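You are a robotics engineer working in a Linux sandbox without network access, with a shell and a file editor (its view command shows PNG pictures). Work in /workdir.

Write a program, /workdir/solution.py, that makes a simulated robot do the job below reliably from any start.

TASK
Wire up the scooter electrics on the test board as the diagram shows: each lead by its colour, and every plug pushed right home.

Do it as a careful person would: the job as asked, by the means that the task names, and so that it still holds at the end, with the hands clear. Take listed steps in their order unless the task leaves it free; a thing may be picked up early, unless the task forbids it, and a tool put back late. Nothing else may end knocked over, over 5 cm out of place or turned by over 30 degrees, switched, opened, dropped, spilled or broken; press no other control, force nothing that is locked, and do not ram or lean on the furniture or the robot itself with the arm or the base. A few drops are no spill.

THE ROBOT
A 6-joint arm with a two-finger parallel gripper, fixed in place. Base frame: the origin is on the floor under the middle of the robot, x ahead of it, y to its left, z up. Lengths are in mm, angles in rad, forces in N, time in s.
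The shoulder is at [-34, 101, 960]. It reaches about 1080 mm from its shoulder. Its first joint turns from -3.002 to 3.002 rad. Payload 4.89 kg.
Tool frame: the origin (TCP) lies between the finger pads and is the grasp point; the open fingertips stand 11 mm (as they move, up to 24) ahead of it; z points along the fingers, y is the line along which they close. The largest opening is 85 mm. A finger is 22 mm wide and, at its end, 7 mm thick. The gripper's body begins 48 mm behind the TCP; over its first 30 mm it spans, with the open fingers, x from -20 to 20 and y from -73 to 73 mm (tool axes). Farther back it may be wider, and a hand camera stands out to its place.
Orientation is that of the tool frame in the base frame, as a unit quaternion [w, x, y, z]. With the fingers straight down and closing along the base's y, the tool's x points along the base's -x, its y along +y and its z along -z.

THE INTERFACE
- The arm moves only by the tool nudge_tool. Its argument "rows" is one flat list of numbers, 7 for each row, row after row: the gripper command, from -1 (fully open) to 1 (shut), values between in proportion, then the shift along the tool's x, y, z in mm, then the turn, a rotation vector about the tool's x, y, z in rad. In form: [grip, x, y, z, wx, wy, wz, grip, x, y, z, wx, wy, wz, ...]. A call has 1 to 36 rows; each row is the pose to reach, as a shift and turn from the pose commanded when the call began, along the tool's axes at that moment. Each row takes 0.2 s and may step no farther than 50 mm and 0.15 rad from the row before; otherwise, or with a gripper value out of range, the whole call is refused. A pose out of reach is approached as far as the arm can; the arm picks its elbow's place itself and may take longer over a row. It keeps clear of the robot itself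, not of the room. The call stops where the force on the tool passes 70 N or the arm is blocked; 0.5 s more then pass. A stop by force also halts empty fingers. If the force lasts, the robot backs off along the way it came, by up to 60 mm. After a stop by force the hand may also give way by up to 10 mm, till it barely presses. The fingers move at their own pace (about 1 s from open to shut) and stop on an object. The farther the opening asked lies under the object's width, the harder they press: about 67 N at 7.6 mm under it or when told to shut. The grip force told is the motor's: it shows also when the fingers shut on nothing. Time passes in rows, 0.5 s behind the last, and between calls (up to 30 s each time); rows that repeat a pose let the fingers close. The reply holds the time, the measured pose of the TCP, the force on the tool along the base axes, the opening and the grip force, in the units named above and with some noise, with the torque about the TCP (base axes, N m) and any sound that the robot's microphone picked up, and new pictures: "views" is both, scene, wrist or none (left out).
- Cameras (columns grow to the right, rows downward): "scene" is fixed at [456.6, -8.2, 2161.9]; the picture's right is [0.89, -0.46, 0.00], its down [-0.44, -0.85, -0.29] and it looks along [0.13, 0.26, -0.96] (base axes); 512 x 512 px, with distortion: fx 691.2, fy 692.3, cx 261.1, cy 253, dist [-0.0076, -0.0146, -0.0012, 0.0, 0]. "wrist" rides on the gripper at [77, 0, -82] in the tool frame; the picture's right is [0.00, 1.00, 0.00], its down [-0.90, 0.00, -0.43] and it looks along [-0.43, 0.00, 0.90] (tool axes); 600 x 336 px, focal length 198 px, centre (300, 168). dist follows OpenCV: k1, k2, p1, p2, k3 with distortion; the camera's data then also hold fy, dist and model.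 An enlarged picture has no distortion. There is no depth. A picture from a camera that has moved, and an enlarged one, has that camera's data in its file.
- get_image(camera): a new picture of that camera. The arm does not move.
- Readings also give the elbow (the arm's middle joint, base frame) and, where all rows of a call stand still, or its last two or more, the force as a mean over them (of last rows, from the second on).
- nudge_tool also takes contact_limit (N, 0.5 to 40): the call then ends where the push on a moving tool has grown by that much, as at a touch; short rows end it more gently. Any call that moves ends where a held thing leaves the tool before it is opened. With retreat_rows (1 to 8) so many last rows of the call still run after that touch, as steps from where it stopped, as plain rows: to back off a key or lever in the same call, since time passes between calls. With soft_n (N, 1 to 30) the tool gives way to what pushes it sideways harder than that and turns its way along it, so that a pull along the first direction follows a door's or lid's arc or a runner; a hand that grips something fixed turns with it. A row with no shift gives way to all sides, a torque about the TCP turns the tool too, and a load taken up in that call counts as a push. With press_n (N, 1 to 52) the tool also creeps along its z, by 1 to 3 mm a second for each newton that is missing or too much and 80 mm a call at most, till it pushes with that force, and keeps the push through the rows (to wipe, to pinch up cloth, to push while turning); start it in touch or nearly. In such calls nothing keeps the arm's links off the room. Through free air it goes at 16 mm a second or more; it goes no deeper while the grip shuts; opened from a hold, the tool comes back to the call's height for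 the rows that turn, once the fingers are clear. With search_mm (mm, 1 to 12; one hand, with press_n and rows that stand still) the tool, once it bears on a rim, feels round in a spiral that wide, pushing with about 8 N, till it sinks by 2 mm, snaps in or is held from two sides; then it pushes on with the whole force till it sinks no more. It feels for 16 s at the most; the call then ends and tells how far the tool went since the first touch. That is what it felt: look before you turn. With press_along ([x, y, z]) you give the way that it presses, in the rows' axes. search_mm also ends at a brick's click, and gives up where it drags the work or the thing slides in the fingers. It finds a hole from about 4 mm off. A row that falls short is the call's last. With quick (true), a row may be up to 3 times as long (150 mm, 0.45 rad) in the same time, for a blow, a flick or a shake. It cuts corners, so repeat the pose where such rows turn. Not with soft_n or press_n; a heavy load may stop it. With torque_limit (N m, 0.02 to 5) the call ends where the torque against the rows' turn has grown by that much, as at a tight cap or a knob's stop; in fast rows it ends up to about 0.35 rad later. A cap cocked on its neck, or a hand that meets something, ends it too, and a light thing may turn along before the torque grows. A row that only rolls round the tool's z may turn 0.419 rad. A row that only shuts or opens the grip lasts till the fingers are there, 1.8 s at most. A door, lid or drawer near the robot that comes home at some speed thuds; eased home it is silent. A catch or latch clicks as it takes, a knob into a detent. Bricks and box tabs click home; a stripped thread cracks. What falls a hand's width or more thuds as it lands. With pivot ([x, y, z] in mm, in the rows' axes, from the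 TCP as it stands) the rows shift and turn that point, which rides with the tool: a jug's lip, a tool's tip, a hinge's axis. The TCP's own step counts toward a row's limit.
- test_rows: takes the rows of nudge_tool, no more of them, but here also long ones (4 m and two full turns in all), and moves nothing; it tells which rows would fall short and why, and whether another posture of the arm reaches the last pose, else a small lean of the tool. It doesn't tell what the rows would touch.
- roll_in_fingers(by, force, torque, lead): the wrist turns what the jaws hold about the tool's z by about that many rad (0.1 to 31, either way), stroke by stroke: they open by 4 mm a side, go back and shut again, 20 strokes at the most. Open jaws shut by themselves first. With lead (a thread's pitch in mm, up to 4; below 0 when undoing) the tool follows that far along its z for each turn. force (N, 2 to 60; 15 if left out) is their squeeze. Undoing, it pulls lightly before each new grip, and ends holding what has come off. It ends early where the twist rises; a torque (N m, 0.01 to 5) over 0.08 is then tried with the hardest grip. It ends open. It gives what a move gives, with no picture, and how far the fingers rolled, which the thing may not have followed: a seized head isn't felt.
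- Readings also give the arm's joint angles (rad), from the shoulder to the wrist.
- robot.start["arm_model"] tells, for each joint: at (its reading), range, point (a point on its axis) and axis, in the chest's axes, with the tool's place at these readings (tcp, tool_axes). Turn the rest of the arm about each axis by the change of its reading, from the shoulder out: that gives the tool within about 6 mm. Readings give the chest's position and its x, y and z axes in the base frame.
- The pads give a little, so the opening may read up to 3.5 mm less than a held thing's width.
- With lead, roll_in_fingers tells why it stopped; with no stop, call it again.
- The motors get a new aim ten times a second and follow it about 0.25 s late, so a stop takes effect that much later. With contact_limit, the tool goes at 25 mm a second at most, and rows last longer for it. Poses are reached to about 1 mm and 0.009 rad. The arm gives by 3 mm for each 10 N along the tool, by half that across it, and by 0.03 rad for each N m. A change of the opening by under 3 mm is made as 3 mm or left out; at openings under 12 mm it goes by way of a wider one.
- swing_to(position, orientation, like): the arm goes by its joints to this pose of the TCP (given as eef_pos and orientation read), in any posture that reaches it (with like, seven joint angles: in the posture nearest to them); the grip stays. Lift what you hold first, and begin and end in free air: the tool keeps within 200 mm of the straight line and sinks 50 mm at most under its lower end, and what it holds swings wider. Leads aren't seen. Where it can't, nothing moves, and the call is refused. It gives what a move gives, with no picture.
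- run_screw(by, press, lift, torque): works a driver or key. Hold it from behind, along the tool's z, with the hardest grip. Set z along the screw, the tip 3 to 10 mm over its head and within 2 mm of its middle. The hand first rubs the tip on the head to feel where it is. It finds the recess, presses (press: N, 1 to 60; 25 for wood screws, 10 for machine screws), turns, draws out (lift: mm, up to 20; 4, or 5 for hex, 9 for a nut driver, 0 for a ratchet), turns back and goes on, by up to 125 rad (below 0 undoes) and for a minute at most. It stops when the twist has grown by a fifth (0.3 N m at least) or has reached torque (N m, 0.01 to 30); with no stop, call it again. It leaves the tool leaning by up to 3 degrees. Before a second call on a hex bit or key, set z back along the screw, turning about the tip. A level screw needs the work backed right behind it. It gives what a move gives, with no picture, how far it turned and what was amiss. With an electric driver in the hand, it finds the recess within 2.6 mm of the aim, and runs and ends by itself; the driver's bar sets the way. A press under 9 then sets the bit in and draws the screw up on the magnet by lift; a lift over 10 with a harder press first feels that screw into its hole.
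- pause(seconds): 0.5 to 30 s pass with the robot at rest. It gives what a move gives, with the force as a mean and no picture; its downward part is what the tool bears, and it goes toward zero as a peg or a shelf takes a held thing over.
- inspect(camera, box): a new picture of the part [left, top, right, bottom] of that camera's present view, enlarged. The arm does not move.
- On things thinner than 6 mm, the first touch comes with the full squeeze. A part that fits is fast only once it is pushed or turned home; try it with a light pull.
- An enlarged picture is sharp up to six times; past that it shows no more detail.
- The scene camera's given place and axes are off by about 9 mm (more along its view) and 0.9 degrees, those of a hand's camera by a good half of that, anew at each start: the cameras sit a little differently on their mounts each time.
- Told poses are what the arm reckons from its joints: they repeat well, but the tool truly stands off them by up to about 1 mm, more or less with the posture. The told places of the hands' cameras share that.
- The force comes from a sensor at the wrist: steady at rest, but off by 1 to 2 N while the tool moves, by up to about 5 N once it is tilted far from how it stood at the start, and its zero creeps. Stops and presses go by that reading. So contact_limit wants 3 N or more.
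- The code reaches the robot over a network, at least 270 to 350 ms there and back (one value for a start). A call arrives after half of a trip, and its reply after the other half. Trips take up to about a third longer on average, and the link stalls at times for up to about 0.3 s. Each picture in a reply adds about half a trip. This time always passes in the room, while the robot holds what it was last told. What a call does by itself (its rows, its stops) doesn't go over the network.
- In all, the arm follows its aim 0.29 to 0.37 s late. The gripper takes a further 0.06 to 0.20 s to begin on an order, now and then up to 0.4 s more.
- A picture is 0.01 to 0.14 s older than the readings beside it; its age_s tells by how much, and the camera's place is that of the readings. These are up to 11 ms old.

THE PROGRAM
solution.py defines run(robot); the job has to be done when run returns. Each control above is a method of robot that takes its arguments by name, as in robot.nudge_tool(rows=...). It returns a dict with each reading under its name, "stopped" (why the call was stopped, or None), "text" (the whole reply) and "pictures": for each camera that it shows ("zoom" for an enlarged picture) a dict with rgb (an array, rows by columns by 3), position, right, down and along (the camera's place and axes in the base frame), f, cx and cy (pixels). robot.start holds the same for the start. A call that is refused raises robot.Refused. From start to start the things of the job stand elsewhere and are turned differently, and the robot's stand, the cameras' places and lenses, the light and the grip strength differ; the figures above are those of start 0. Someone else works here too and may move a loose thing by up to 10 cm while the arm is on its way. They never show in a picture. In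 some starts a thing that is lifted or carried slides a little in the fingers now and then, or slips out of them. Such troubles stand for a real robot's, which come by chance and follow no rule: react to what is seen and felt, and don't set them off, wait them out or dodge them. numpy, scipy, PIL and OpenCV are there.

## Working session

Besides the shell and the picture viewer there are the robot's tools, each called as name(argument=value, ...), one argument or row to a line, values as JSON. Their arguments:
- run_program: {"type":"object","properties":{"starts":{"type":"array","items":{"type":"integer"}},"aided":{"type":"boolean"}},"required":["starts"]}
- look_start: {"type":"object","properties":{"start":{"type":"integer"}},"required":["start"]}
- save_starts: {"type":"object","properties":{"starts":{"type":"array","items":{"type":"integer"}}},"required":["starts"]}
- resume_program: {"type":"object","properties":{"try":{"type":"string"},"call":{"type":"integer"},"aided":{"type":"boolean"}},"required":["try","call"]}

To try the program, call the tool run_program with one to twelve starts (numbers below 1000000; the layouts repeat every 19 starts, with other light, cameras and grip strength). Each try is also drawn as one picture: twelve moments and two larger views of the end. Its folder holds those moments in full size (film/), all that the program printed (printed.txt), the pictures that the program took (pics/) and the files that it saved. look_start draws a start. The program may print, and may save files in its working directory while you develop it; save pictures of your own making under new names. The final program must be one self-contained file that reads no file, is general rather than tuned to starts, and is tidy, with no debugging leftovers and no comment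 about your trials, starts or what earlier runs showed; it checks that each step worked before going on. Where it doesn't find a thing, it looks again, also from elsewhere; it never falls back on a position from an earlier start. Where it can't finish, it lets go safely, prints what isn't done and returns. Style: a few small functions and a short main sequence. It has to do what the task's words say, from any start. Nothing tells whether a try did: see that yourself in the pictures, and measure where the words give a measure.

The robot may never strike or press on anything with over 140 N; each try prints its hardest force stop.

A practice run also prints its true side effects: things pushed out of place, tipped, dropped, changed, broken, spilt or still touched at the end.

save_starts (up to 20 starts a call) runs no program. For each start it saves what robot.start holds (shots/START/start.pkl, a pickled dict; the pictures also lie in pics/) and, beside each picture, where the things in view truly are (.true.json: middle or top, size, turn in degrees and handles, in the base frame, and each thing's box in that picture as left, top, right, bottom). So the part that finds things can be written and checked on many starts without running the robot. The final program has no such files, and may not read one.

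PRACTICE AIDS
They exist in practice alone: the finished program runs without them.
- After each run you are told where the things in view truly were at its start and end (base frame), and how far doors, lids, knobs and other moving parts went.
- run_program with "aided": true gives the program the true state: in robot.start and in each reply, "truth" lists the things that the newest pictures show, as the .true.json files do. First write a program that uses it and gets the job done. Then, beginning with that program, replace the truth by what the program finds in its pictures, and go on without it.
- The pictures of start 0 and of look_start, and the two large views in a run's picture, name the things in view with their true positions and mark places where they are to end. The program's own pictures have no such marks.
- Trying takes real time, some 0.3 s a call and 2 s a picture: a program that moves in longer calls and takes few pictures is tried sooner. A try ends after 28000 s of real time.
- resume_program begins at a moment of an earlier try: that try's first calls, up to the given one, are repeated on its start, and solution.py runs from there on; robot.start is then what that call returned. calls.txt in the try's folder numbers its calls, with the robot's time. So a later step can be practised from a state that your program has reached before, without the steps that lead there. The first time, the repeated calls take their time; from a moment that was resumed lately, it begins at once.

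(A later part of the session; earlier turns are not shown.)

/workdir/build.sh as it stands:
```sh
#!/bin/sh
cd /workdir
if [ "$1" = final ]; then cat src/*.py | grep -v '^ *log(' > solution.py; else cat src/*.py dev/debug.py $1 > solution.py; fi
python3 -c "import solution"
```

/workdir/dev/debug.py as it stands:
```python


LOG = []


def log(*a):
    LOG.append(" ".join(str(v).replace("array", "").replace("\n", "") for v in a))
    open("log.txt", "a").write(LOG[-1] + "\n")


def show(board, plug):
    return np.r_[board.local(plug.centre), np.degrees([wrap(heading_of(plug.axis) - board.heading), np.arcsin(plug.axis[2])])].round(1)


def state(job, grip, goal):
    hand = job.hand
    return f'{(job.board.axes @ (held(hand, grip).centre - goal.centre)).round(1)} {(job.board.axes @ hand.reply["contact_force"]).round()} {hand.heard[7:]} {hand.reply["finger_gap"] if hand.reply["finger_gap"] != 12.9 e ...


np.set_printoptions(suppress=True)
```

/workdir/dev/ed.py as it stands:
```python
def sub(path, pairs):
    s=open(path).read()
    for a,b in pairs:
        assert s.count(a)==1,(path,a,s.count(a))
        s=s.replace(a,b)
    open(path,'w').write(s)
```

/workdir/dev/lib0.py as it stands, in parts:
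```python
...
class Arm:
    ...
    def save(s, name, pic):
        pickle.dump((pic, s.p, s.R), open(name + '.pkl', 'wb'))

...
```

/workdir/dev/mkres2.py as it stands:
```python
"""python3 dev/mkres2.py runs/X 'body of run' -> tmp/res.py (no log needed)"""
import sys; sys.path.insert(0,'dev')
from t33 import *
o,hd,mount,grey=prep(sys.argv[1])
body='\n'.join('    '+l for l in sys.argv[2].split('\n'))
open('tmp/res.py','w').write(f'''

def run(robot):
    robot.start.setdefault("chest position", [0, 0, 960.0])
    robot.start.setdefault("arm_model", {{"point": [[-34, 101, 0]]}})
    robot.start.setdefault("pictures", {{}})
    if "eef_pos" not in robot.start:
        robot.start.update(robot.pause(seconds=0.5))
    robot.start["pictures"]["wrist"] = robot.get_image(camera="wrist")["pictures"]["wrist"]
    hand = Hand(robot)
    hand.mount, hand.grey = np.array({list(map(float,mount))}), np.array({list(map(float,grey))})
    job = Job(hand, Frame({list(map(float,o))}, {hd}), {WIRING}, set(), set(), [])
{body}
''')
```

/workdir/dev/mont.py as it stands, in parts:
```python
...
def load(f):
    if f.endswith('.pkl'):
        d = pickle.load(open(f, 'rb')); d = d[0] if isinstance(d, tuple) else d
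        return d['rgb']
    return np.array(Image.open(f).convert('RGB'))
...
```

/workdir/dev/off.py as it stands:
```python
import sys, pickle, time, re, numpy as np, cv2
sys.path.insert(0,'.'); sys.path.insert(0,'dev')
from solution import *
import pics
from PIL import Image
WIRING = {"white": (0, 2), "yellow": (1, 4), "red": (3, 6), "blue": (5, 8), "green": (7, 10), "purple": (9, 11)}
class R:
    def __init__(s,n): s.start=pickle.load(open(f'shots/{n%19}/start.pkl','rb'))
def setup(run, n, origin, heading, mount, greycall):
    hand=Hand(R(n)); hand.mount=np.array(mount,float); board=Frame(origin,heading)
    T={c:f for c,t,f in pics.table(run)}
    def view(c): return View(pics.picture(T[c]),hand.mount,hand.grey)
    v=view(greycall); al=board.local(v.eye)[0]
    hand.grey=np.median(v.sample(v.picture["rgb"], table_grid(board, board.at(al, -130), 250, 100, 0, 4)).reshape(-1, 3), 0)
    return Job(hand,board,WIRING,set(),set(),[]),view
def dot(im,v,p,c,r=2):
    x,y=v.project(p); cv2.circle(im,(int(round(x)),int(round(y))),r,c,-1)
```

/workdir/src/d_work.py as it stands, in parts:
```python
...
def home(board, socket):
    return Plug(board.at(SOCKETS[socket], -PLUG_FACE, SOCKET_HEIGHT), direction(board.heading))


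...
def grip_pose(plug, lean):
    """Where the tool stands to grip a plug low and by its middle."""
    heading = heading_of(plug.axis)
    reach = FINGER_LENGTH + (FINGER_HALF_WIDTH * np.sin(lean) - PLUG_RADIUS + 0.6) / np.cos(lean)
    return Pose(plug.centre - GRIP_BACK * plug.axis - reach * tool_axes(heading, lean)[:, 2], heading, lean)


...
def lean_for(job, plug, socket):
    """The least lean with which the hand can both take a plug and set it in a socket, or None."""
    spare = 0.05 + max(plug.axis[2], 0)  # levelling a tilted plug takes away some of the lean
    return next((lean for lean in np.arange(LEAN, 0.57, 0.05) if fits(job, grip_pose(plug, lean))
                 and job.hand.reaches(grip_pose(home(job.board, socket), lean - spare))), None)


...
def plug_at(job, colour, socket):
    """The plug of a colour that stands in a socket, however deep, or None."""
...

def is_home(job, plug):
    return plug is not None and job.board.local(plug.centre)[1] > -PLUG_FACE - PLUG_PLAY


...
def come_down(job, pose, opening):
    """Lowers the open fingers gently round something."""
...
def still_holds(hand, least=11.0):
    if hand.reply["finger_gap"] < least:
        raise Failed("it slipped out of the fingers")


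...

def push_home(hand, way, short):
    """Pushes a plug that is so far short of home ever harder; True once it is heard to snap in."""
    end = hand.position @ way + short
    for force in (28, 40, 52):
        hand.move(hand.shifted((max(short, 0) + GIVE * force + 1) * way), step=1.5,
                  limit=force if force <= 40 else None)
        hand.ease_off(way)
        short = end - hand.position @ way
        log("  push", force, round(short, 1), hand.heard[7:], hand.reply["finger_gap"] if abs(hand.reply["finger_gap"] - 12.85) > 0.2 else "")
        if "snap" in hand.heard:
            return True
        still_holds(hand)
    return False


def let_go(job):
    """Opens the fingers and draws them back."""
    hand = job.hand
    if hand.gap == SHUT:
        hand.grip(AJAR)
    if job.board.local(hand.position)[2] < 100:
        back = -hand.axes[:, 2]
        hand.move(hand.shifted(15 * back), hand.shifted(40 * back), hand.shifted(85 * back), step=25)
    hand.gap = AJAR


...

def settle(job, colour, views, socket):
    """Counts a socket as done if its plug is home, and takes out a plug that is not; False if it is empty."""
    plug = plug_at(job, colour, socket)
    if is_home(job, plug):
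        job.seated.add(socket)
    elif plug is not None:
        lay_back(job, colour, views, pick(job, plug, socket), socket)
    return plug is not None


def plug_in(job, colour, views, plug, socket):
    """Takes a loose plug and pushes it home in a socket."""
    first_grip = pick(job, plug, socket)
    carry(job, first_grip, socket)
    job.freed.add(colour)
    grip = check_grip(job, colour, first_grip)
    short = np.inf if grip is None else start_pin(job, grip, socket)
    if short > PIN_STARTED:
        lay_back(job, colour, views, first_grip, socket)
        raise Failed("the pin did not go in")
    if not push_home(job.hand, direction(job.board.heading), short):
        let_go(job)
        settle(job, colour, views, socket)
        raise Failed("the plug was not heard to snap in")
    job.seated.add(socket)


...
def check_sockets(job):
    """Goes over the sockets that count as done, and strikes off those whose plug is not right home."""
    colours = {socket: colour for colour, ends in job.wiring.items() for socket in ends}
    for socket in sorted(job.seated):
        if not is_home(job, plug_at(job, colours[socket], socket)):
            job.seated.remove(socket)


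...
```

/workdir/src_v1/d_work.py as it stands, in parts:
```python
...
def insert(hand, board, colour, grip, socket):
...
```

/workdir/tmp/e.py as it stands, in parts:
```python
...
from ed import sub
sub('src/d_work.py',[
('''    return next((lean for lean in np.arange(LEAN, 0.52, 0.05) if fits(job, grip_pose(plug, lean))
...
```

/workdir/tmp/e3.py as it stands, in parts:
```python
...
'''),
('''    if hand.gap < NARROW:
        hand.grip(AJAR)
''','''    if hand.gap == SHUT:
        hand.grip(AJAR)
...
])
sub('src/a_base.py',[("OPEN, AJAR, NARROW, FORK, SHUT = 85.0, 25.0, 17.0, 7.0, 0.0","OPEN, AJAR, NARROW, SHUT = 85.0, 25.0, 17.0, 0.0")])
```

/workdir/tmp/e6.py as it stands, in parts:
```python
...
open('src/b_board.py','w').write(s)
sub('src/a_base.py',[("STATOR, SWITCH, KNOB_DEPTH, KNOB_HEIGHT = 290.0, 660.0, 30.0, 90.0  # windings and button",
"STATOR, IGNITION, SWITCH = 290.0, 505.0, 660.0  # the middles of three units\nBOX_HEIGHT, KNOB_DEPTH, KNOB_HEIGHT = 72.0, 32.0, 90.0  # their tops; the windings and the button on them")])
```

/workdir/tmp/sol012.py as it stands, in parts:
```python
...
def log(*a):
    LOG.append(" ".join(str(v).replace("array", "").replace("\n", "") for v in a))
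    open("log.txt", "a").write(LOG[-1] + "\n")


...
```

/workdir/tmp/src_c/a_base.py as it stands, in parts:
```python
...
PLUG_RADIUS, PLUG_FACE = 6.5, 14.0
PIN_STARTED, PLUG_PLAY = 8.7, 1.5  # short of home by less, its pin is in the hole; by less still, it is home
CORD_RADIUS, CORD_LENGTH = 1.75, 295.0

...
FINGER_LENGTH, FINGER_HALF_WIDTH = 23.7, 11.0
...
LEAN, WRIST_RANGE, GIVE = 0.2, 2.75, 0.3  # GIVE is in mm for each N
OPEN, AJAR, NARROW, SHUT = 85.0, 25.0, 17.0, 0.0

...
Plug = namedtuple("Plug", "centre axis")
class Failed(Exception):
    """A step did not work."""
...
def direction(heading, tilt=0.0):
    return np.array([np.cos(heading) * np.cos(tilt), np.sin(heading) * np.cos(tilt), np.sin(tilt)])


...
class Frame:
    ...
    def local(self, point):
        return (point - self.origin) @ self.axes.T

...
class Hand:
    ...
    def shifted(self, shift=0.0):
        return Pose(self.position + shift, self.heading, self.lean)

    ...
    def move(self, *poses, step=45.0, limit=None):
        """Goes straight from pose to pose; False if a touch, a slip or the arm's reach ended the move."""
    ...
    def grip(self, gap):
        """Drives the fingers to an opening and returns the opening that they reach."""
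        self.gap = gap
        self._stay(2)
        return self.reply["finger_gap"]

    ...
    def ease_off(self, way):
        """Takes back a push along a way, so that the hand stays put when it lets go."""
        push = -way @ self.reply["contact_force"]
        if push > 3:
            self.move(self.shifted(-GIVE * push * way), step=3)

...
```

```bash
cd /workdir && python3 dev/mkres2.py runs/036_start123502 'goal=home(job.board,9); hand.gap=SHUT
print("at", job.board.local(hand.position).round(1), (job.board.axes @ hand.reply["contact_force"]).round(), hand.reply["finger_gap"])
hand.move(hand.shifted((GIVE * 28 + 2) * goal.axis), step=1.5, limit=28)
print(job.board.local(hand.position).round(1), (job.board.axes @ hand.reply["contact_force"]).round(), hand.reply["finger_gap"], hand.heard)
hand.ease_off(goal.axis); print("   ", job.board.local(hand.position).round(1))
let_go(job)
plug=plug_at(job,"purple",9); print((job.board.axes @ (plug.centre-goal.centre)).round(1))' && grep -n wiring -i dev/t33.py | head; sed -n 1,60p dev/t33.py; ./build.sh tmp/res.py; tail -12 tmp/res.py
```

```text
27:            v=View(pics.picture(f),mount,grey); s=np.abs(SOCKETS-b.local(v.eye)[0]).argmin(); col=next(k for k,e in WIRING.items() if s in e)
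from off import *
import glob, json, cv2, os
cv2.setNumThreads(1)
from multiprocessing import Pool
from runlib import zoom_of
class H:
    def __init__(s,ps): s.ps=list(ps)
    def move(s,*a): pass
    def vantage(s,*a): pass
    def look(s,*a): return View(s.ps.pop(0))
def prep(run):
    c='tmp/prep_'+os.path.basename(run)+'.pkl'
    if os.path.exists(c): return pickle.load(open(c,'rb'))
    T=pics.table(run); h=H([pics.picture(f) for c_,t,f in T[:9]])
    b=survey(h,spot_board(pics.picture(run+'/pics/000_scene.png')))
    v=View(pics.picture(T[9][2]),h.mount)
    grey=np.median(v.sample(v.picture["rgb"], table_grid(b, b.at(200, -130), 250, 100, 0, 4)).reshape(-1, 3), 0)
    pickle.dump((b.origin,b.heading,h.mount,grey),open(c,'wb')); return b.origin,b.heading,h.mount,grey
def one(run):
    T=pics.table(run)
    if len(T)<60: return []
    o,hd,mount,grey=prep(run); b=Frame(o,hd)
    times={int(l.split()[0]):float(l.split()[1]) for l in open(run+'/calls.txt')}
    out=[]
    for k,(c,t,f) in enumerate(T):
        if abs(zoom_of(f)-3.8)<0.1:
            v=View(pics.picture(f),mount,grey); s=np.abs(SOCKETS-b.local(v.eye)[0]).argmin(); col=next(k for k,e in WIRING.items() if s in e)
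            g=Plug(home(b,s).centre-22*direction(hd),direction(hd)); row=[]
            for slack in ([3,2.5,0.8,0.015,0.15],[3,6,6,0.015,0.3]):
                p,sh=max((fit_plug([v],col,Plug(g.centre,direction(hd,tilt)),slack,held=True) for tilt in (0,-.25,.25)),key=lambda x:x[1])
                row.append(np.r_[(p.centre-g.centre)@b.axes.T,np.degrees(np.arcsin(p.axis[2])),sh])
            out.append((os.path.basename(run),c,col,s,row,times[c+3]-times[c+2]>6,T[k+1][0]-c))
    return out
if __name__=='__main__':
  with Pool(2) as P:
    A=sum(P.map(one,sorted(glob.glob('runs/030_*')+glob.glob('runs/025_*')+glob.glob('runs/031_*'))),[])
  pickle.dump(A,open('tmp/t33.pkl','wb'))
  np.set_printoptions(precision=1,suppress=True,linewidth=200)
  X=np.array([np.r_[a[4][0],a[4][1]] for a in A]); print(len(A),'median',np.median(X,0),'mad',1.48*np.median(np.abs(X-np.median(X,0)),0))
  for a in A:
    if a[5] or a[6]>9 or np.abs(a[4][0][:3]-np.median(X,0)[:3]).max()>1.3 or abs(a[4][0][3])>5: print(*a[:4],a[4][0],a[4][1],'search' if a[5] else '',a[6])
        robot.start.update(robot.pause(seconds=0.5))
    robot.start["pictures"]["wrist"] = robot.get_image(camera="wrist")["pictures"]["wrist"]
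    hand = Hand(robot)
    hand.mount, hand.grey = np.array([-2.5818591980609753, 1.9962621842013515, -3.2921760572248986, 0.002857421233721363, -0.0014257766539557224, 0.0019306307347915145]), np.array([136.0, 126.0, 114.0])
    job = Job(hand, Frame([517.8853623213844, 594.9624381446868, 740.3666679509004], 0.7862359042191378), {'white': (0, 2), 'yellow': (1, 4), 'red': (3, 6), 'blue': (5, 8), 'green': (7, 10), 'purple': (9, 11)}, set(), set(), [])
    goal=home(job.board,9); hand.gap=SHUT
    print("at", job.board.local(hand.position).round(1), (job.board.axes @ hand.reply["contact_force"]).round(), hand.reply["finger_gap"])
    hand.move(hand.shifted((GIVE * 28 + 2) * goal.axis), step=1.5, limit=28)
    print(job.board.local(hand.position).round(1), (job.board.axes @ hand.reply["contact_force"]).round(), hand.reply["finger_gap"], hand.heard)
    hand.ease_off(goal.axis); print("   ", job.board.local(hand.position).round(1))
    let_go(job)
    plug=plug_at(job,"purple",9); print((job.board.axes @ (plug.centre-goal.centre)).round(1))
```

resume_program(
  try="036_start123502",
  call=199,
)

```text
start 123502: the program ran to its end; ended at 468 s after 7 calls; force stops 0; side effects: none; picture: runs/038_start123502/film.png
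truly, at the start (base frame, mm): yellow lead middle [446.0, 381.0, 743.0]; yellow plug middle [423.0, 477.0, 746.0], turned -8.0 degrees; yellow plug middle [494.0, 467.0, 746.0], turned -8.0 degrees; red lead middle [540.0, 371.0, 743.0]; red plug middle [577.0, 463.0, 746.0], turned -43.0 degrees; red plug middle [629.0, 414.0, 746.0], turned -43.0 degrees; white lead middle [623.0, 234.0, 743.0]; white plug middle [652.0, 329.0, 746.0], turned -38.0 degrees; white plug middle [708.0, 285.0, 746.0], turned -38.0 degrees; purple lead middle [703.0, 142.0, 743.0]; purple plug middle [746.0, 230.0, 746.0], turned -47.0 degrees; purple plug middle [795.0, 177.0, 746.0], turned -47.0 degrees; blue lead middle [796.0, 68.0, 743.0]; blue plug middle [827.0, 161.0, 746.0], turned -39.0 degrees; blue plug middle [883.0, 116.0, 746.0], turned -39.0 degrees; green lead middle [910.0, -40.0, 743.0]
truly, at the end (base frame, mm): yellow lead middle [591.0, 395.0, 767.0]; yellow plug middle [575.0, 518.0, 782.0], turned -45.0 degrees; yellow plug middle [713.0, 380.0, 782.0], turned -45.0 degrees; red lead middle [690.0, 294.0, 765.0]; red plug middle [677.0, 416.0, 782.0], turned -45.0 degrees; red plug middle [812.0, 281.0, 782.0], turned -45.0 degrees; white lead middle [623.0, 234.0, 743.0]; white plug middle [652.0, 329.0, 747.0], turned -37.0 degrees; white plug middle [708.0, 285.0, 746.0], turned -38.0 degrees; purple lead middle [864.0, 55.0, 754.0]; purple plug middle [917.0, 174.0, 781.0], turned -45.0 degrees; purple plug middle [956.0, -40.0, 747.0], turned -115.0 degrees; blue lead middle [760.0, 223.0, 767.0]; blue plug middle [748.0, 345.0, 782.0], turned -44.0 degrees; blue plug middle [882.0, 211.0, 782.0], turned -45.0 degrees; green lead middle [854.0,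 126.0, 766.0]
at [579.2 -20.2  61.6] [2. 6. 1.] 12.8
[579.4 -19.8  62.1] [ -5. -23.   7.] 12.8 heard: snap
    [579.2 -20.   61.8]
[ 0.1 -0.8 -0.1]
```

```bash
cd /workdir && ls runs/038_start123502/pics/ && python3 - <<'E'
import glob
from PIL import Image
f=sorted(glob.glob('runs/038_start123502/pics/*zoom*.png'))
print(f)
Image.open(f[-1]).save('tmp/m.png')
E
```

```text
238_wrist.json
238_wrist.png
244_zoom.json
244_zoom.png
['runs/038_start123502/pics/244_zoom.png']
```

View /workdir/tmp/m.png

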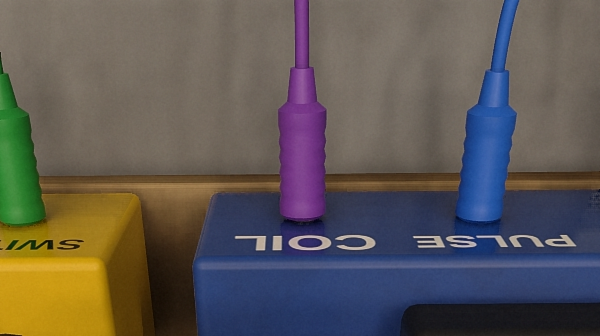

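```bash
cd /workdir && python3 dev/mkres2.py runs/036_start123502 'goal=home(job.board,9); hand.gap=SHUT
let_go(job)
plug=plug_at(job,"purple",9); print((job.board.axes @ (plug.centre-goal.centre)).round(1))
neck = Plug(plug.centre - (PLUG_FACE + FINGER_HALF_WIDTH) * goal.axis, goal.axis)
come_down(job, grip_pose(neck, lean_for(job, neck, 9) or LEAN), AJAR)
print(hand.grip(7.0))
for force in (28, 40):
    hand.move(hand.shifted((GIVE * force + 6) * goal.axis), step=1.5, limit=force)
    print(job.board.local(hand.position).round(1), (job.board.axes @ hand.reply["contact_force"]).round(), hand.reply["finger_gap"], hand.heard)
    hand.ease_off(goal.axis); print("   ", job.board.local(hand.position).round(1))
hand.grip(AJAR)
let_go(job)
plug=plug_at(job,"purple",9); print((job.board.axes @ (plug.centre-goal.centre)).round(1))' && ./build.sh tmp/res.py
```

```text
(no output)
```

resume_program(
  try="036_start123502",
  call=199,
)

```text
start 123502: the program ran to its end; ended at 484 s after 15 calls; force stops 0; side effects: none; picture: runs/039_start123502/film.png
truly, at the start (base frame, mm): yellow lead middle [446.0, 381.0, 743.0]; yellow plug middle [423.0, 477.0, 746.0], turned -8.0 degrees; yellow plug middle [494.0, 467.0, 746.0], turned -8.0 degrees; red lead middle [540.0, 371.0, 743.0]; red plug middle [577.0, 463.0, 746.0], turned -43.0 degrees; red plug middle [629.0, 414.0, 746.0], turned -43.0 degrees; white lead middle [623.0, 234.0, 743.0]; white plug middle [652.0, 329.0, 746.0], turned -38.0 degrees; white plug middle [708.0, 285.0, 746.0], turned -38.0 degrees; purple lead middle [703.0, 142.0, 743.0]; purple plug middle [746.0, 230.0, 746.0], turned -47.0 degrees; purple plug middle [795.0, 177.0, 746.0], turned -47.0 degrees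; blue lead middle [796.0, 68.0, 743.0]; blue plug middle [827.0, 161.0, 746.0], turned -39.0 degrees; blue plug middle [883.0, 116.0, 746.0], turned -39.0 degrees; green lead middle [910.0, -40.0, 743.0]
truly, at the end (base frame, mm): yellow lead middle [591.0, 395.0, 767.0]; yellow plug middle [575.0, 518.0, 782.0], turned -45.0 degrees; yellow plug middle [713.0, 380.0, 782.0], turned -45.0 degrees; red lead middle [690.0, 294.0, 765.0]; red plug middle [677.0, 416.0, 782.0], turned -45.0 degrees; red plug middle [812.0, 281.0, 782.0], turned -45.0 degrees; white lead middle [623.0, 234.0, 743.0]; white plug middle [652.0, 329.0, 747.0], turned -37.0 degrees; white plug middle [708.0, 285.0, 746.0], turned -38.0 degrees; purple lead middle [864.0, 54.0, 753.0]; purple plug middle [918.0, 174.0, 781.0], turned -42.0 degrees; purple plug middle [956.0, -40.0, 747.0], turned -115.0 degrees; blue lead middle [760.0, 223.0, 767.0]; blue plug middle [748.0, 345.0, 782.0], turned -44.0 degrees; blue plug middle [882.0, 211.0, 782.0], turned -45.0 degrees; green lead middle [854.0, 126.0, 766.0]
[ 0.2 -1.  -0.1]
7.6
[580.6 -46.1  60. ] [ 0. -3.  1.] 7.6 heard: snap
    [580.6 -46.1  60. ]
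[581.  -45.1  60. ] [-1. -4.  2.] 7.6 heard: snap
    [581.  -45.2  59.8]
[ 1.  -0.7 -0.1]
```

```bash
cd /workdir && python3 dev/mkres2.py runs/036_start123502 'goal=home(job.board,9); hand.gap=SHUT
def tell(tag):
    r=robot.get_image(camera="scene")
    for t in r["truth"]:
        if "plug" in t["name"] and t.get("middle",[0,0,0])[2]>775 and t["name"][:3] in ("pur","blu","red"):
            print(tag, t["name"], job.board.local(np.array(t["middle"])).round(2), t.get("turn"), {k:v for k,v in t.items() if k not in ("name","middle","turn","box")} if tag=="a" else "")
    r=robot.get_image(camera="wrist")
    for t in r["truth"]:
        if "plug" in t["name"] and t.get("middle",[0,0,0])[2]>775 and t["name"][:3] in ("pur",):
            print(tag, t["name"], job.board.local(np.array(t["middle"])).round(2), t.get("turn"))
print(robot.start["text"][:600])
tell("a")
for force in (40,):
    hand.move(hand.shifted((GIVE * force + 2) * goal.axis), step=1.5, limit=force)
    print(job.board.local(hand.position).round(1), (job.board.axes @ hand.reply["contact_force"]).round(), hand.reply["finger_gap"], hand.reply["stopped"])
    tell("b")
    hand.ease_off(goal.axis); print("   ", job.board.local(hand.position).round(1))
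let_go(job)
tell("c")
plug=plug_at(job,"purple",9); print((job.board.axes @ (plug.centre-goal.centre)).round(1))' && ./build.sh tmp/res.py; ls shots | head -3; python3 - <<'E'
import json,glob
f=sorted(glob.glob('/workdir/shots/*/pics/*.true.json'))[0]
d=json.load(open(f)); print(type(d)); print(str(d)[:900])
E
```

```text
0
1
10
<class 'dict'>
{'time_s': 0.0, 'things': [{'name': 'yellow lead', 'centre': [344.0, 398.0, 741.0], 'corners': [[333.0, 350.0, 737.0], [419.0, 423.0, 746.0], [368.0, 473.0, 746.0], [294.0, 381.0, 737.0]], 'top_z': 746.0, 'box': [117, 276, 165, 337]}, {'name': 'yellow plug', 'centre': [383.0, 488.0, 746.0], 'size': [13.0, 13.0, 48.0], 'yaw': -44.0, 'tilt': 90, 'foot_top_z': [740.0, 753.0], 'box': [132, 255, 141, 277]}, {'name': 'yellow plug', 'centre': [434.0, 438.0, 746.0], 'size': [13.0, 13.0, 48.0], 'yaw': -44.0, 'tilt': 90, 'foot_top_z': [740.0, 753.0], 'box': [163, 265, 173, 286]}, {'name': 'red lead', 'centre': [425.0, 446.0, 743.0], 'corners': [[439.0, 384.0, 746.0], [476.0, 468.0, 746.0], [443.0, 531.0, 746.0], [402.0, 403.0, 742.0]], 'top_z': 746.0, 'box': [144, 237, 184, 301]}, {'name': 'red plug', 'centre': [462.0, 541.0, 746.0], 'size': [13.0, 13.0, 48.0], 'yaw': -62.0, 'tilt': 90, 'foot_top_
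```

```bash
cd /workdir && python3 dev/mkres2.py runs/036_start123502 'goal=home(job.board,9); hand.gap=SHUT
def tell(tag):
    print(tag, job.board.local(hand.position).round(1), (job.board.axes @ hand.reply["contact_force"]).round(), (job.board.axes @ hand.reply["torque"]).round(2), hand.reply["finger_gap"], hand.reply["stopped"], hand.heard)
tell("start")
for k in range(16):
    hand.move(hand.shifted((1.0+GIVE*max(0,-goal.axis@hand.reply["contact_force"])*0) * goal.axis), step=1.5)
    tell(k)
    if -goal.axis@hand.reply["contact_force"]>42: break
hand.ease_off(goal.axis); tell("eased")
let_go(job)
plug=plug_at(job,"purple",9); print((job.board.axes @ (plug.centre-goal.centre)).round(1))' && ./build.sh tmp/res.py
```

```text
(no output)
```

resume_program(
  try="036_start123502",
  call=197,
)

```text
start 123502: the program ran to its end; ended at 479 s after 22 calls; force stops 0; side effects: none; picture: runs/040_start123502/film.png
truly, at the start (base frame, mm): yellow lead middle [446.0, 381.0, 743.0]; yellow plug middle [423.0, 477.0, 746.0], turned -8.0 degrees; yellow plug middle [494.0, 467.0, 746.0], turned -8.0 degrees; red lead middle [540.0, 371.0, 743.0]; red plug middle [577.0, 463.0, 746.0], turned -43.0 degrees; red plug middle [629.0, 414.0, 746.0], turned -43.0 degrees; white lead middle [623.0, 234.0, 743.0]; white plug middle [652.0, 329.0, 746.0], turned -38.0 degrees; white plug middle [708.0, 285.0, 746.0], turned -38.0 degrees; purple lead middle [703.0, 142.0, 743.0]; purple plug middle [746.0, 230.0, 746.0], turned -47.0 degrees; purple plug middle [795.0, 177.0, 746.0], turned -47.0 degrees; blue lead middle [796.0, 68.0, 743.0]; blue plug middle [827.0, 161.0, 746.0], turned -39.0 degrees; blue plug middle [883.0, 116.0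, 746.0], turned -39.0 degrees; green lead middle [910.0, -40.0, 743.0]
truly, at the end (base frame, mm): yellow lead middle [591.0, 395.0, 767.0]; yellow plug middle [575.0, 518.0, 782.0], turned -45.0 degrees; yellow plug middle [713.0, 380.0, 782.0], turned -45.0 degrees; red lead middle [690.0, 294.0, 765.0]; red plug middle [677.0, 416.0, 782.0], turned -45.0 degrees; red plug middle [812.0, 281.0, 782.0], turned -45.0 degrees; white lead middle [623.0, 234.0, 743.0]; white plug middle [652.0, 329.0, 747.0], turned -37.0 degrees; white plug middle [708.0, 285.0, 746.0], turned -38.0 degrees; purple lead middle [864.0, 55.0, 755.0]; purple plug middle [918.0, 175.0, 782.0], turned -45.0 degrees; purple plug middle [956.0, -40.0, 747.0], turned -115.0 degrees; blue lead middle [760.0, 223.0, 767.0]; blue plug middle [748.0, 345.0, 782.0], turned -44.0 degrees; blue plug middle [882.0, 211.0, 782.0], turned -45.0 degrees; green lead middle [854.0, 126.0, 766.0]
start [579.4 -27.7  61.8] [-1. -1.  1.] [ 0.03 -0.11 -0.03] 12.8 stopped in row 7: the force on the tool changed by as much as was asked; the commanded pose now lies on the row's line, as far along as the tool got 
0 [579.4 -27.9  61.6] [ 0. -3.  2.] [-0.06 -0.09  0.  ] 12.8 None 
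1 [579.3 -27.8  61.7] [-2. -7.  2.] [-0.11  0.01  0.07] 12.8 None 
2 [579.2 -27.7  61.7] [ -2. -10.   3.] [-0.21 -0.05  0.05] 12.8 None 
3 [579.3 -27.4  61.8] [ -4. -13.   3.] [-0.18 -0.02  0.08] 12.8 None 
4 [579.4 -27.3  61.8] [ -3. -14.   3.] [-0.25  0.02  0.1 ] 12.8 None 
5 [579.3 -27.2  61.9] [ -3. -16.   4.] [-0.24  0.    0.09] 12.8 None 
6 [579.4 -26.4  61.7] [ -4. -18.   4.] [-0.33  0.05  0.14] 12.8 None 
7 [579.6 -26.3  61.9] [ -2. -19.   4.] [-0.33  0.    0.06] 12.8 None 
8 [579.6 -26.2  61.9] [ -4. -23.   5.] [-0.37  0.02  0.12] 12.8 None 
9 [579.6 -25.1  62.1] [ -4. -23.   4.] [-0.44 -0.01  0.09] 12.8 None 
10 [579.6 -25.   62.2] [ -4. -26.   4.] [-0.43 -0.02  0.1 ] 12.8 None 
11 [579.6 -24.9  62.2] [ -6. -31.   5.] [-0.54  0.03  0.14] 12.8 None 
12 [579.6 -24.8  62.3] [ -6. -33.   5.] [-0.62  0.05  0.14] 12.8 None 
13 [579.6 -24.7  62.4] [ -6. -35.   6.] [-0.66 -0.06  0.1 ] 12.8 None 
14 [579.4 -23.4  62.4] [ -6. -34.   5.] [-0.65  0.04  0.16] 12.8 None 
15 [579.3 -20.3  61.9] [ -3. -27.   4.] [-0.43 -0.03  0.06] 12.8 None heard: snap
eased [579.1 -20.7  61.5] [ 0. -3.  1.] [-0.13 -0.09 -0.01] 12.8 None heard: snap
[ 0.3 -0.  -0.1]
```

```bash
cd /workdir && sed -i 's/for k in range(16):/hand.heard=""\n    for k in range(22):/' tmp/res.py && ./build.sh tmp/res.py && tail -14 tmp/res.py | cut -c1-150
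```

```text
    hand.mount, hand.grey = np.array([-2.5818591980609753, 1.9962621842013515, -3.2921760572248986, 0.002857421233721363, -0.0014257766539557224, 0.00
    job = Job(hand, Frame([517.8853623213844, 594.9624381446868, 740.3666679509004], 0.7862359042191378), {'white': (0, 2), 'yellow': (1, 4), 'red': (
    goal=home(job.board,9); hand.gap=SHUT
    def tell(tag):
        print(tag, job.board.local(hand.position).round(1), (job.board.axes @ hand.reply["contact_force"]).round(), (job.board.axes @ hand.reply["torq
    tell("start")
    hand.heard=""
    for k in range(22):
        hand.move(hand.shifted((1.0+GIVE*max(0,-goal.axis@hand.reply["contact_force"])*0) * goal.axis), step=1.5)
        tell(k)
        if -goal.axis@hand.reply["contact_force"]>42: break
    hand.ease_off(goal.axis); tell("eased")
    let_go(job)
    plug=plug_at(job,"purple",9); print((job.board.axes @ (plug.centre-goal.centre)).round(1))
```

resume_program(
  try="036_start123502",
  call=199,
)

```text
start 123502: the program ran to its end; ended at 489 s after 25 calls; force stops 0; side effects: none; picture: runs/041_start123502/film.png
truly, at the start (base frame, mm): yellow lead middle [446.0, 381.0, 743.0]; yellow plug middle [423.0, 477.0, 746.0], turned -8.0 degrees; yellow plug middle [494.0, 467.0, 746.0], turned -8.0 degrees; red lead middle [540.0, 371.0, 743.0]; red plug middle [577.0, 463.0, 746.0], turned -43.0 degrees; red plug middle [629.0, 414.0, 746.0], turned -43.0 degrees; white lead middle [623.0, 234.0, 743.0]; white plug middle [652.0, 329.0, 746.0], turned -38.0 degrees; white plug middle [708.0, 285.0, 746.0], turned -38.0 degrees; purple lead middle [703.0, 142.0, 743.0]; purple plug middle [746.0, 230.0, 746.0], turned -47.0 degrees; purple plug middle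 [795.0, 177.0, 746.0], turned -47.0 degrees; blue lead middle [796.0, 68.0, 743.0]; blue plug middle [827.0, 161.0, 746.0], turned -39.0 degrees; blue plug middle [883.0, 116.0, 746.0], turned -39.0 degrees; green lead middle [910.0, -40.0, 743.0]
truly, at the end (base frame, mm): yellow lead middle [591.0, 395.0, 767.0]; yellow plug middle [575.0, 518.0, 782.0], turned -45.0 degrees; yellow plug middle [713.0, 380.0, 782.0], turned -45.0 degrees; red lead middle [690.0, 294.0, 765.0]; red plug middle [677.0, 416.0, 782.0], turned -45.0 degrees; red plug middle [812.0, 281.0, 782.0], turned -45.0 degrees; white lead middle [623.0, 234.0, 743.0]; white plug middle [652.0, 329.0, 747.0], turned -37.0 degrees; white plug middle [708.0, 285.0, 746.0], turned -38.0 degrees; purple lead middle [864.0, 55.0, 754.0]; purple plug middle [918.0, 175.0, 781.0], turned -45.0 degrees; purple plug middle [956.0, -40.0, 747.0], turned -115.0 degrees; blue lead middle [760.0, 223.0, 767.0]; blue plug middle [748.0, 345.0, 782.0], turned -44.0 degrees; blue plug middle [882.0, 211.0, 782.0], turned -45.0 degrees; green lead middle [854.0, 126.0, 766.0]
start [579.2 -20.2  61.6] [2. 6. 1.] [ 0.16 -0.07 -0.03] 12.8 stopped in row 12: the force on the tool changed by as much as was asked; the commanded pose now lies on the row's line, as far along as the tool got heard: snap
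0 [579.2 -20.2  61.6] [-1.  2.  3.] [ 0.15 -0.08  0.01] 12.8 None 
1 [579.3 -20.2  61.7] [-0.  0.  4.] [ 0.04 -0.    0.03] 12.8 None 
2 [579.3 -20.2  61.7] [-0. -0.  4.] [ 0.07 -0.04  0.02] 12.8 None 
3 [579.2 -20.   61.8] [-3. -4.  5.] [-0.02  0.05  0.07] 12.8 None 
4 [579.2 -20.1  61.7] [-2. -7.  5.] [-0.06 -0.08  0.06] 12.8 None 
5 [579.4 -20.   61.8] [ -5. -11.   6.] [-0.11 -0.01  0.09] 12.8 None 
6 [579.4 -20.   61.9] [ -5. -13.   6.] [-0.16 -0.04  0.08] 12.8 None 
7 [579.3 -19.9  61.9] [ -4. -16.   7.] [-0.15 -0.01  0.09] 12.8 None 
8 [579.4 -19.8  62. ] [ -6. -20.   7.] [-0.26  0.02  0.14] 12.8 None 
9 [579.1 -19.7  62.1] [ -6. -22.   8.] [-0.35  0.08  0.13] 12.8 None 
10 [579.3 -19.6  62.1] [ -8. -27.   8.] [-0.4   0.09  0.18] 12.8 None 
11 [579.2 -19.5  62.1] [ -8. -29.   9.] [-0.45  0.11  0.18] 12.8 None 
12 [579.9 -19.5  62.1] [ -7. -32.  11.] [-0.52  0.11  0.19] 12.8 None 
13 [579.9 -19.5  62.1] [ -7. -32.  11.] [-0.43  0.11  0.18] 12.8 None 
14 [579.4 -18.5  61.8] [ -9. -36.   9.] [-0.64  0.15  0.19] 12.8 None 
15 [579.5 -18.4  61.9] [ -8. -35.   9.] [-0.76  0.16  0.19] 12.8 None 
16 [579.4 -18.3  61.9] [ -9. -38.   9.] [-0.66  0.13  0.19] 12.8 None 
17 [579.5 -18.   62. ] [-10. -42.  10.] [-0.77  0.22  0.21] 12.8 None 
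18 [579.4 -16.6  62.7] [-10. -42.  10.] [-0.77  0.18  0.18] 12.8 None 
eased [579.2 -17.1  62.4] [-3. -3.  8.] [-0.14  0.06  0.07] 12.8 None 
[ 0.2 -0.2 -0.1]
```

```bash
cd /workdir && sed -n 146,160p runs/036_start567911/calls.txt && python3 dev/mkres2.py runs/036_start567911 'goal=home(job.board,7); hand.gap=SHUT
def tell(tag):
    print(tag, job.board.local(hand.position).round(1), (job.board.axes @ hand.reply["contact_force"]).round(), hand.reply["finger_gap"], hand.reply["gripper_force"], (hand.reply["stopped"] or "")[:90], hand.heard)
tell("start")
let_go(job)
plug=plug_at(job,"green",7); print((job.board.axes @ (plug.centre-goal.centre)).round(1), show(job.board, plug))
neck = Plug(plug.centre - (PLUG_FACE + FINGER_HALF_WIDTH) * goal.axis, goal.axis)
come_down(job, grip_pose(neck, lean_for(job, neck, 7) or LEAN), AJAR)
hand.grip(7.0); tell("fork")
for force in (28, 40, 52):
    hand.move(hand.shifted((GIVE * force + 4) * goal.axis), step=1.5, limit=force if force <= 40 else None)
    tell(force)
    hand.ease_off(goal.axis); tell("eased")
hand.grip(AJAR)
let_go(job)
plug=plug_at(job,"green",7); print((job.board.axes @ (plug.centre-goal.centre)).round(1), show(job.board, plug))' && ./build.sh tmp/res.py
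```

```text
146 327.5 s nudge_tool
147 330.6 s nudge_tool
148 332.3 s nudge_tool
149 335.7 s nudge_tool
150 337.7 s nudge_tool
151 340.0 s nudge_tool
152 341.7 s nudge_tool
153 343.3 s nudge_tool
154 343.6 s inspect
155 346.0 s nudge_tool
156 349.0 s nudge_tool
157 351.0 s nudge_tool
158 354.2 s nudge_tool
159 358.9 s nudge_tool
160 362.1 s nudge_tool
```

resume_program(
  try="036_start567911",
  call=154,
)

```text
start 567911: the program ran to its end; ended at 374 s after 15 calls; force stops 0; side effects: none; picture: runs/042_start567911/film.png
truly, at the start (base frame, mm): yellow lead middle [347.0, 301.0, 743.0]; yellow plug middle [406.0, 380.0, 746.0], turned -58.0 degrees; yellow plug middle [444.0, 319.0, 746.0], turned -58.0 degrees; red lead middle [513.0, 255.0, 743.0]; red plug middle [533.0, 352.0, 746.0], turned -33.0 degrees; red plug middle [593.0, 313.0, 746.0], turned -33.0 degrees; white lead middle [571.0, 175.0, 743.0]; white plug middle [631.0, 253.0, 746.0], turned -59.0 degrees; white plug middle [669.0, 192.0, 746.0], turned -59.0 degrees; purple lead middle [686.0, 51.0, 743.0]; purple plug middle [708.0, 146.0, 746.0], turned -35.0 degrees; purple plug middle [768.0, 105.0, 746.0], turned -35.0 degrees; blue lead middle [782.0, -51.0, 743.0]; blue plug middle [808.0, 44.0, 746.0], turned -36.0 degrees; blue plug middle [866.0, 1.0, 746.0], turned -36.0 degrees; green lead middle [866.0, -129.0, 743.0]
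truly, at the end (base frame, mm): yellow lead middle [555.0, 288.0, 768.0]; yellow plug middle [539.0, 412.0, 782.0], turned -45.0 degrees; yellow plug middle [677.0, 274.0, 782.0], turned -45.0 degrees; red lead middle [654.0, 188.0, 764.0]; red plug middle [642.0, 310.0, 782.0], turned -45.0 degrees; red plug middle [776.0, 175.0, 782.0], turned -45.0 degrees; white lead middle [571.0, 175.0, 743.0]; white plug middle [631.0, 253.0, 747.0], turned -59.0 degrees; white plug middle [669.0, 192.0, 747.0], turned -59.0 degrees; purple lead middle [686.0, 51.0, 743.0]; purple plug middle [708.0, 146.0, 746.0], turned -35.0 degrees; purple plug middle [768.0, 105.0, 747.0], turned -35.0 degrees; blue lead middle [725.0, 118.0, 766.0]; blue plug middle [713.0, 239.0, 782.0], turned -44.0 degrees; blue plug middle [847.0, 105.0, 782.0], turned -45.0 degrees; green lead middle [780.0, 18.0, 754.0]
start [479.7  25.2 193.4] [-0.  1. -1.] 25.2 0.1  
[ 0.1 -1.1 -2.5] [480.1 -15.1  39.5   0.9   4. ]
fork [480.1 -46.7  58.7] [-1.  2.  0.] 7.5 3.2  
28 [479.6 -45.2  58.5] [-1. -1. -0.] 8.1 6.0 stopped in row 9: the force on the tool changed by as much as was asked; the commanded pos 
eased [479.6 -45.2  58.5] [-1. -1. -0.] 8.1 6.0 stopped in row 9: the force on the tool changed by as much as was asked; the commanded pos 
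40 [479.4 -43.3  57.8] [-2. -3.  2.] 8.1 6.1 stopped in row 11: the force on the tool changed by as much as was asked; the commanded po heard: snap
eased [479.4 -43.3  57.8] [-2. -3.  2.] 8.1 6.1 stopped in row 11: the force on the tool changed by as much as was asked; the commanded po heard: snap
52 [479.6 -41.9  57.2] [-10. -58.   7.] 8.4 18.5  heard: snap
eased [479.2 -40.1  55.4] [-1.  1. -0.] 12.8 10.4 stopped in row 6: the held thing left the tool; the commanded pose is now the measured one heard: snap
[ 0.1  0.2 -0.1] [480.1 -13.8  41.9   0.   -0.1]
```

```bash
cd /workdir && cp tmp/final_d.py solution.py && cat dev/t34.py && cd dev && ls ../tmp/t34* 2>/dev/null
```

```text
import sys; sys.path.insert(0,'dev')
from t33 import *
def one(run):
    T=pics.table(run)
    if '23760' in run or len(T)<60 or 'All leads' not in open(run+'/printed.txt').read(): return []
    o,hd,mount,grey=prep(run); b=Frame(o,hd); out=[]
    for c,t,f in T[-13:-1]:
        v=View(pics.picture(f),mount,grey); s=np.abs(SOCKETS-b.local(v.eye)[0]).argmin(); col=next(k for k,e in WIRING.items() if s in e); goal=home(b,s)
        dr=Plug(goal.centre-5*goal.axis-2.5*UP,direction(hd,0.13))
        p,sh=max((fit_plug([v],col,g,[1,4,0.3,0.1,0.05]) for g in (goal,dr)),key=lambda x:x[1])
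        out.append((os.path.basename(run),int(s),round(float((p.centre-goal.centre)@goal.axis),2),round(float(sh),2)))
    return out
with Pool(2) as P: A=sum(P.map(one,sorted(glob.glob('runs/03[0256]_*')+glob.glob('runs/025_*'))),[])
d=np.array([a[2] for a in A]); print(len(d),np.percentile(d,[0,0.5,2,10,50,90,100]).round(2)); print(sorted(A,key=lambda a:a[2])[:8])
```

```bash
cd /workdir && ./build.sh && cat >> dev/t34.py <<'E'
runs={}
for a in A: runs.setdefault(a[0],[]).append(a[2])
print(sorted(round(float(np.median(v)),2) for v in runs.values()))
E
time python3 dev/t34.py
```

```text
600 [-1.21 -0.69 -0.4  -0.09  0.23  0.58  1.8 ]
[('032_start44472', 11, -1.21, 1.0), ('036_start123502', 9, -1.04, 1.0), ('025_start404', 8, -0.99, 1.0), ('032_start111067', 11, -0.69, 1.0), ('036_start890106', 11, -0.68, 1.0), ('032_start33353', 11, -0.64, 1.0), ('030_start75001', 9, -0.61, 1.0), ('025_start219', 7, -0.48, 1.0)]
[0.01, 0.03, 0.04, 0.06, 0.07, 0.08, 0.1, 0.11, 0.11, 0.12, 0.12, 0.12, 0.12, 0.13, 0.15, 0.16, 0.16, 0.17, 0.17, 0.17, 0.17, 0.18, 0.2, 0.2, 0.21, 0.21, 0.23, 0.23, 0.24, 0.24, 0.25, 0.26, 0.26, 0.28, 0.28, 0.29, 0.3, 0.32, 0.32, 0.33, 0.35, 0.35, 0.37, 0.39, 0.39, 0.48, 0.5, 0.55, 0.58, 0.69]
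real	0m47.205s
user	1m25.377s
sys	0m2.289s
```

```bash
cd /workdir && cat > tmp/e1.py <<'E'
import sys; sys.path.insert(0,'dev')
from ed import sub
sub('src/a_base.py',[
('''PIN_STARTED, PLUG_PLAY = 8.7, 1.5  # short of home by less, its pin is in the hole; by less still, it is home
''','''PIN_STARTED, NEARLY_HOME, RIGHT_HOME = 8.7, 3.0, 0.9  # the most that it falls short of home at each stage
'''),
('OPEN, AJAR, NARROW, SHUT = 85.0, 25.0, 17.0, 0.0','OPEN, AJAR, NARROW, FORK, SHUT = 85.0, 25.0, 17.0, 7.0, 0.0'),
])
sub('src/d_work.py',[
('''def is_home(job, plug):
    return plug is not None and job.board.local(plug.centre)[1] > -PLUG_FACE - PLUG_PLAY
''','''def shortfall(job, plug):
    """How far a plug that stands in a socket is short of home."""
    return np.inf if plug is None else -PLUG_FACE - job.board.local(plug.centre)[1]
'''),
('''def push_home(hand, way, short):
    """Pushes a plug that is so far short of home ever harder; True once it is heard to snap in."""
    end = hand.position @ way + short
    for force in (28, 40, 52):
        hand.move(hand.shifted((max(short, 0) + GIVE * force + 1) * way), step=1.5,
                  limit=force if force <= 40 else None)
        hand.ease_off(way)
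        short = end - hand.position @ way
        log("  push", force, round(short, 1), hand.heard[7:], hand.reply["finger_gap"] if abs(hand.reply["finger_gap"] - 12.85) > 0.2 else "")
        if "snap" in hand.heard:
            return True
        still_holds(hand)
    return False
''','''def push(hand, way, travel, force):
    """Pushes something along a way with about that force."""
    hand.move(hand.shifted((travel + GIVE * force + 1) * way), step=1.5, limit=force if force <= 40 else None)
    hand.ease_off(way)


def push_home(hand, way, short):
    """Pushes a plug that is so far short of home ever harder; True once it is heard to snap in."""
    end = hand.position @ way + short
    for force in (28, 40, 52):
        push(hand, way, max(end - hand.position @ way, 0), force)
        log("  push", force, round(end - hand.position @ way, 1), hand.heard[7:], hand.reply["finger_gap"] if abs(hand.reply["finger_gap"] - 12.85) > 0.2 else "")
        if "snap" in hand.heard:
            push(hand, way, 3, min(force, 40))  # it snaps a little before it bottoms
            log("  again", round(end - hand.position @ way, 1))
            return True
        still_holds(hand, FORK - 1)
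    return False
'''),
('''    if hand.gap == SHUT:
        hand.grip(AJAR)
    if job''','''    if hand.gap < NARROW:
        hand.grip(AJAR)
    if job'''),
('''def settle(job, colour, views, socket):
    """Counts a socket as done if its plug is home, and takes out a plug that is not; False if it is empty."""
    plug = plug_at(job, colour, socket)
    if is_home(job, plug):
''','''def push_shoulder(job, plug, socket):
    """Pushes a plug home with the fingers behind its shoulder, where it cannot slide in them."""
    hand, way = job.hand, direction(job.board.heading)
    neck = Plug(plug.centre - (PLUG_FACE + FINGER_HALF_WIDTH) * way, way)
    come_down(job, grip_pose(neck, lean_for(job, neck, socket) or LEAN), AJAR)
    hand.grip(FORK)
    hand.heard = ""
    push_home(hand, way, shortfall(job, plug) + 2)
    let_go(job)


def settle(job, colour, views, socket):
    """Gets a plug that stands in a socket right home, or else takes it out; False if there is none."""
    plug = plug_at(job, colour, socket)
    if shortfall(job, plug) < NEARLY_HOME:
        push_shoulder(job, plug, socket)
        plug = plug_at(job, colour, socket)
    if shortfall(job, plug) < RIGHT_HOME:
'''),
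('raise Failed("the plug was not heard to snap in")','raise Failed("the plug did not snap in while it was held")'),
('if not is_home(job, plug_at(job, colours[socket], socket)):','if shortfall(job, plug_at(job, colours[socket], socket)) >= RIGHT_HOME:'),
])
E
python3 tmp/e1.py && grep -n "PLUG_PLAY\|is_home" src/*.py; ./build.sh && python3 dev/mkres2.py runs/036_start567911 'job.seated.update([1,4,3,6,5,8]); hand.gap=AJAR
print(settle(job,"green",[],7), job.seated); print("\n".join(LOG))' && ./build.sh tmp/res.py
```

```text
(no output)
```

resume_program(
  try="036_start567911",
  call=154,
)

```text
start 567911: the program ran to its end; ended at 369 s after 14 calls; force stops 0; side effects: none; picture: runs/043_start567911/film.png
truly, at the start (base frame, mm): yellow lead middle [347.0, 301.0, 743.0]; yellow plug middle [406.0, 380.0, 746.0], turned -58.0 degrees; yellow plug middle [444.0, 319.0, 746.0], turned -58.0 degrees; red lead middle [513.0, 255.0, 743.0]; red plug middle [533.0, 352.0, 746.0], turned -33.0 degrees; red plug middle [593.0, 313.0, 746.0], turned -33.0 degrees; white lead middle [571.0, 175.0, 743.0]; white plug middle [631.0, 253.0, 746.0], turned -59.0 degrees; white plug middle [669.0, 192.0, 746.0], turned -59.0 degrees; purple lead middle [686.0, 51.0, 743.0]; purple plug middle [708.0, 146.0, 746.0], turned -35.0 degrees; purple plug middle [768.0, 105.0, 746.0], turned -35.0 degrees; blue lead middle [782.0, -51.0, 743.0]; blue plug middle [808.0, 44.0, 746.0], turned -36.0 degrees; blue plug middle [866.0, 1.0, 746.0], turned -36.0 degrees; green lead middle [866.0, -129.0, 743.0]
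truly, at the end (base frame, mm): yellow lead middle [555.0, 288.0, 768.0]; yellow plug middle [539.0, 412.0, 782.0], turned -45.0 degrees; yellow plug middle [677.0, 274.0, 782.0], turned -45.0 degrees; red lead middle [654.0, 188.0, 764.0]; red plug middle [642.0, 310.0, 782.0], turned -45.0 degrees; red plug middle [776.0, 175.0, 782.0], turned -45.0 degrees; white lead middle [571.0, 175.0, 743.0]; white plug middle [631.0, 253.0, 747.0], turned -59.0 degrees; white plug middle [669.0, 192.0, 747.0], turned -59.0 degrees; purple lead middle [686.0, 51.0, 743.0]; purple plug middle [708.0, 146.0, 746.0], turned -35.0 degrees; purple plug middle [768.0, 105.0, 747.0], turned -35.0 degrees; blue lead middle [725.0, 118.0, 766.0]; blue plug middle [713.0, 239.0, 782.0], turned -44.0 degrees; blue plug middle [847.0, 105.0, 782.0], turned -45.0 degrees; green lead middle [780.0, 18.0, 754.0]
True {1, 3, 4, 5, 6, 7, 8}
 socket 7 [-0.  -0.9 -2.5] [1.  3.9] 1.0
  down [ 0.   0.3 -0. ]
    stop stopped in row 9: the force on the tool changed by as much as was asked; the commanded pose now lies on the row's line, as far along as the tool got
  push 28 2.5  7.5
    stop stopped in row 11: the force on the tool changed by as much as was asked; the commanded pose now lies on the row's line, as far along as the tool got
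  push 40 0.1 snap 8.1
    stop stopped in row 11: the force on the tool changed by as much as was asked; the commanded pose now lies on the row's line, as far along as the tool got
  again -0.3
 socket 7 [-0.1  0.2 -0.1] [ 0.1 -0.3] 1.0
```

```bash
cd /workdir && python3 dev/mkres2.py runs/032_start44472 'goal=home(job.board,11); hand.gap=SHUT
print(robot.start["text"][:400])
push(hand, goal.axis, 3, 28)
let_go(job)
plug=plug_at(job,"purple",11); print("\n".join(LOG))' && ./build.sh tmp/res.py; sed -n 211,219p runs/032_start44472/calls.txt
```

```text
211 478.9 s nudge_tool
212 479.3 s inspect
213 481.1 s nudge_tool
214 483.5 s nudge_tool
215 487.1 s nudge_tool
216 488.9 s nudge_tool
217 490.9 s nudge_tool
218 495.4 s nudge_tool
219 495.7 s inspect
```

resume_program(
  try="032_start44472",
  call=215,
)

```text
start 44472: the program ran to its end; ended at 498 s after 6 calls; force stops 0; side effects: none; picture: runs/044_start44472/film.png
truly, at the start (base frame, mm): yellow lead middle [323.0, 438.0, 743.0]; yellow plug middle [329.0, 537.0, 746.0], turned -25.0 degrees; yellow plug middle [395.0, 507.0, 746.0], turned -25.0 degrees; red lead middle [443.0, 404.0, 743.0]; red plug middle [482.0, 495.0, 746.0], turned -45.0 degrees; red plug middle [533.0, 444.0, 746.0], turned -45.0 degrees; white lead middle [516.0, 294.0, 743.0]; white plug middle [556.0, 384.0, 746.0], turned -46.0 degrees; white plug middle [607.0, 332.0, 746.0], turned -46.0 degrees; purple lead middle [591.0, 187.0, 743.0]; purple plug middle [638.0, 274.0, 746.0], turned -50.0 degrees; purple plug middle [685.0, 219.0, 746.0], turned -50.0 degrees; blue lead middle [673.0, 94.0, 743.0]; blue plug middle [710.0, 186.0, 746.0], turned -43.0 degrees; blue plug middle [762.0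, 137.0, 746.0], turned -43.0 degrees; green lead middle [741.0, -24.0, 743.0]
truly, at the end (base frame, mm): yellow lead middle [484.0, 430.0, 767.0]; yellow plug middle [468.0, 553.0, 782.0], turned -45.0 degrees; yellow plug middle [606.0, 416.0, 782.0], turned -45.0 degrees; red lead middle [584.0, 329.0, 764.0]; red plug middle [571.0, 451.0, 782.0], turned -45.0 degrees; red plug middle [705.0, 317.0, 782.0], turned -45.0 degrees; white lead middle [516.0, 294.0, 743.0]; white plug middle [556.0, 384.0, 747.0], turned -45.0 degrees; white plug middle [607.0, 332.0, 746.0], turned -46.0 degrees; purple lead middle [807.0, 97.0, 764.0]; purple plug middle [812.0, 211.0, 782.0], turned -45.0 degrees; purple plug middle [921.0, 100.0, 781.0], turned -44.0 degrees; blue lead middle [654.0, 259.0, 766.0]; blue plug middle [642.0, 380.0, 782.0], turned -44.0 degrees; blue plug middle [776.0, 246.0, 782.0], turned -45.0 degrees; green lead middle [748.0, 162.0, 766.0]
t: 487.1
eef_pos: [916.8, 96.7, 801.5]
orientation: [0.113, -0.381, 0.916, 0.049]
contact_force: [0.1, -0.9, 0.9]
torque: [0.13, -0.01, 0.03]
finger_gap: 12.7
gripper_force: 66.7
joint angles: [-0.098, 0.991, 0.0, 1.035, 2.182, 1.379, -0.871]
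elbow: [414.2, -28.0, 1192.9]
joints allow a turn about the tool's z of: [3.84, -2.094]
chest position: [0.0, 0.0, 960.1]
chest axes: [[1.0, 0.0001, 0.0001],
    stop stopped in row 9: the force on the tool changed by as much as was asked; the commanded pose now lies on the row's line, as far along as the tool got
 socket 11 [ 0.4 -1.  -0.1] [ 0.2 -0.4] 1.0
```

```bash
cd /workdir && sed -i 's/push(hand, goal.axis, 3, 28)/push(hand, goal.axis, 3, 40)/; /robot.start\["text"\]/d' tmp/res.py && ./build.sh tmp/res.py
```

```text
(no output)
```

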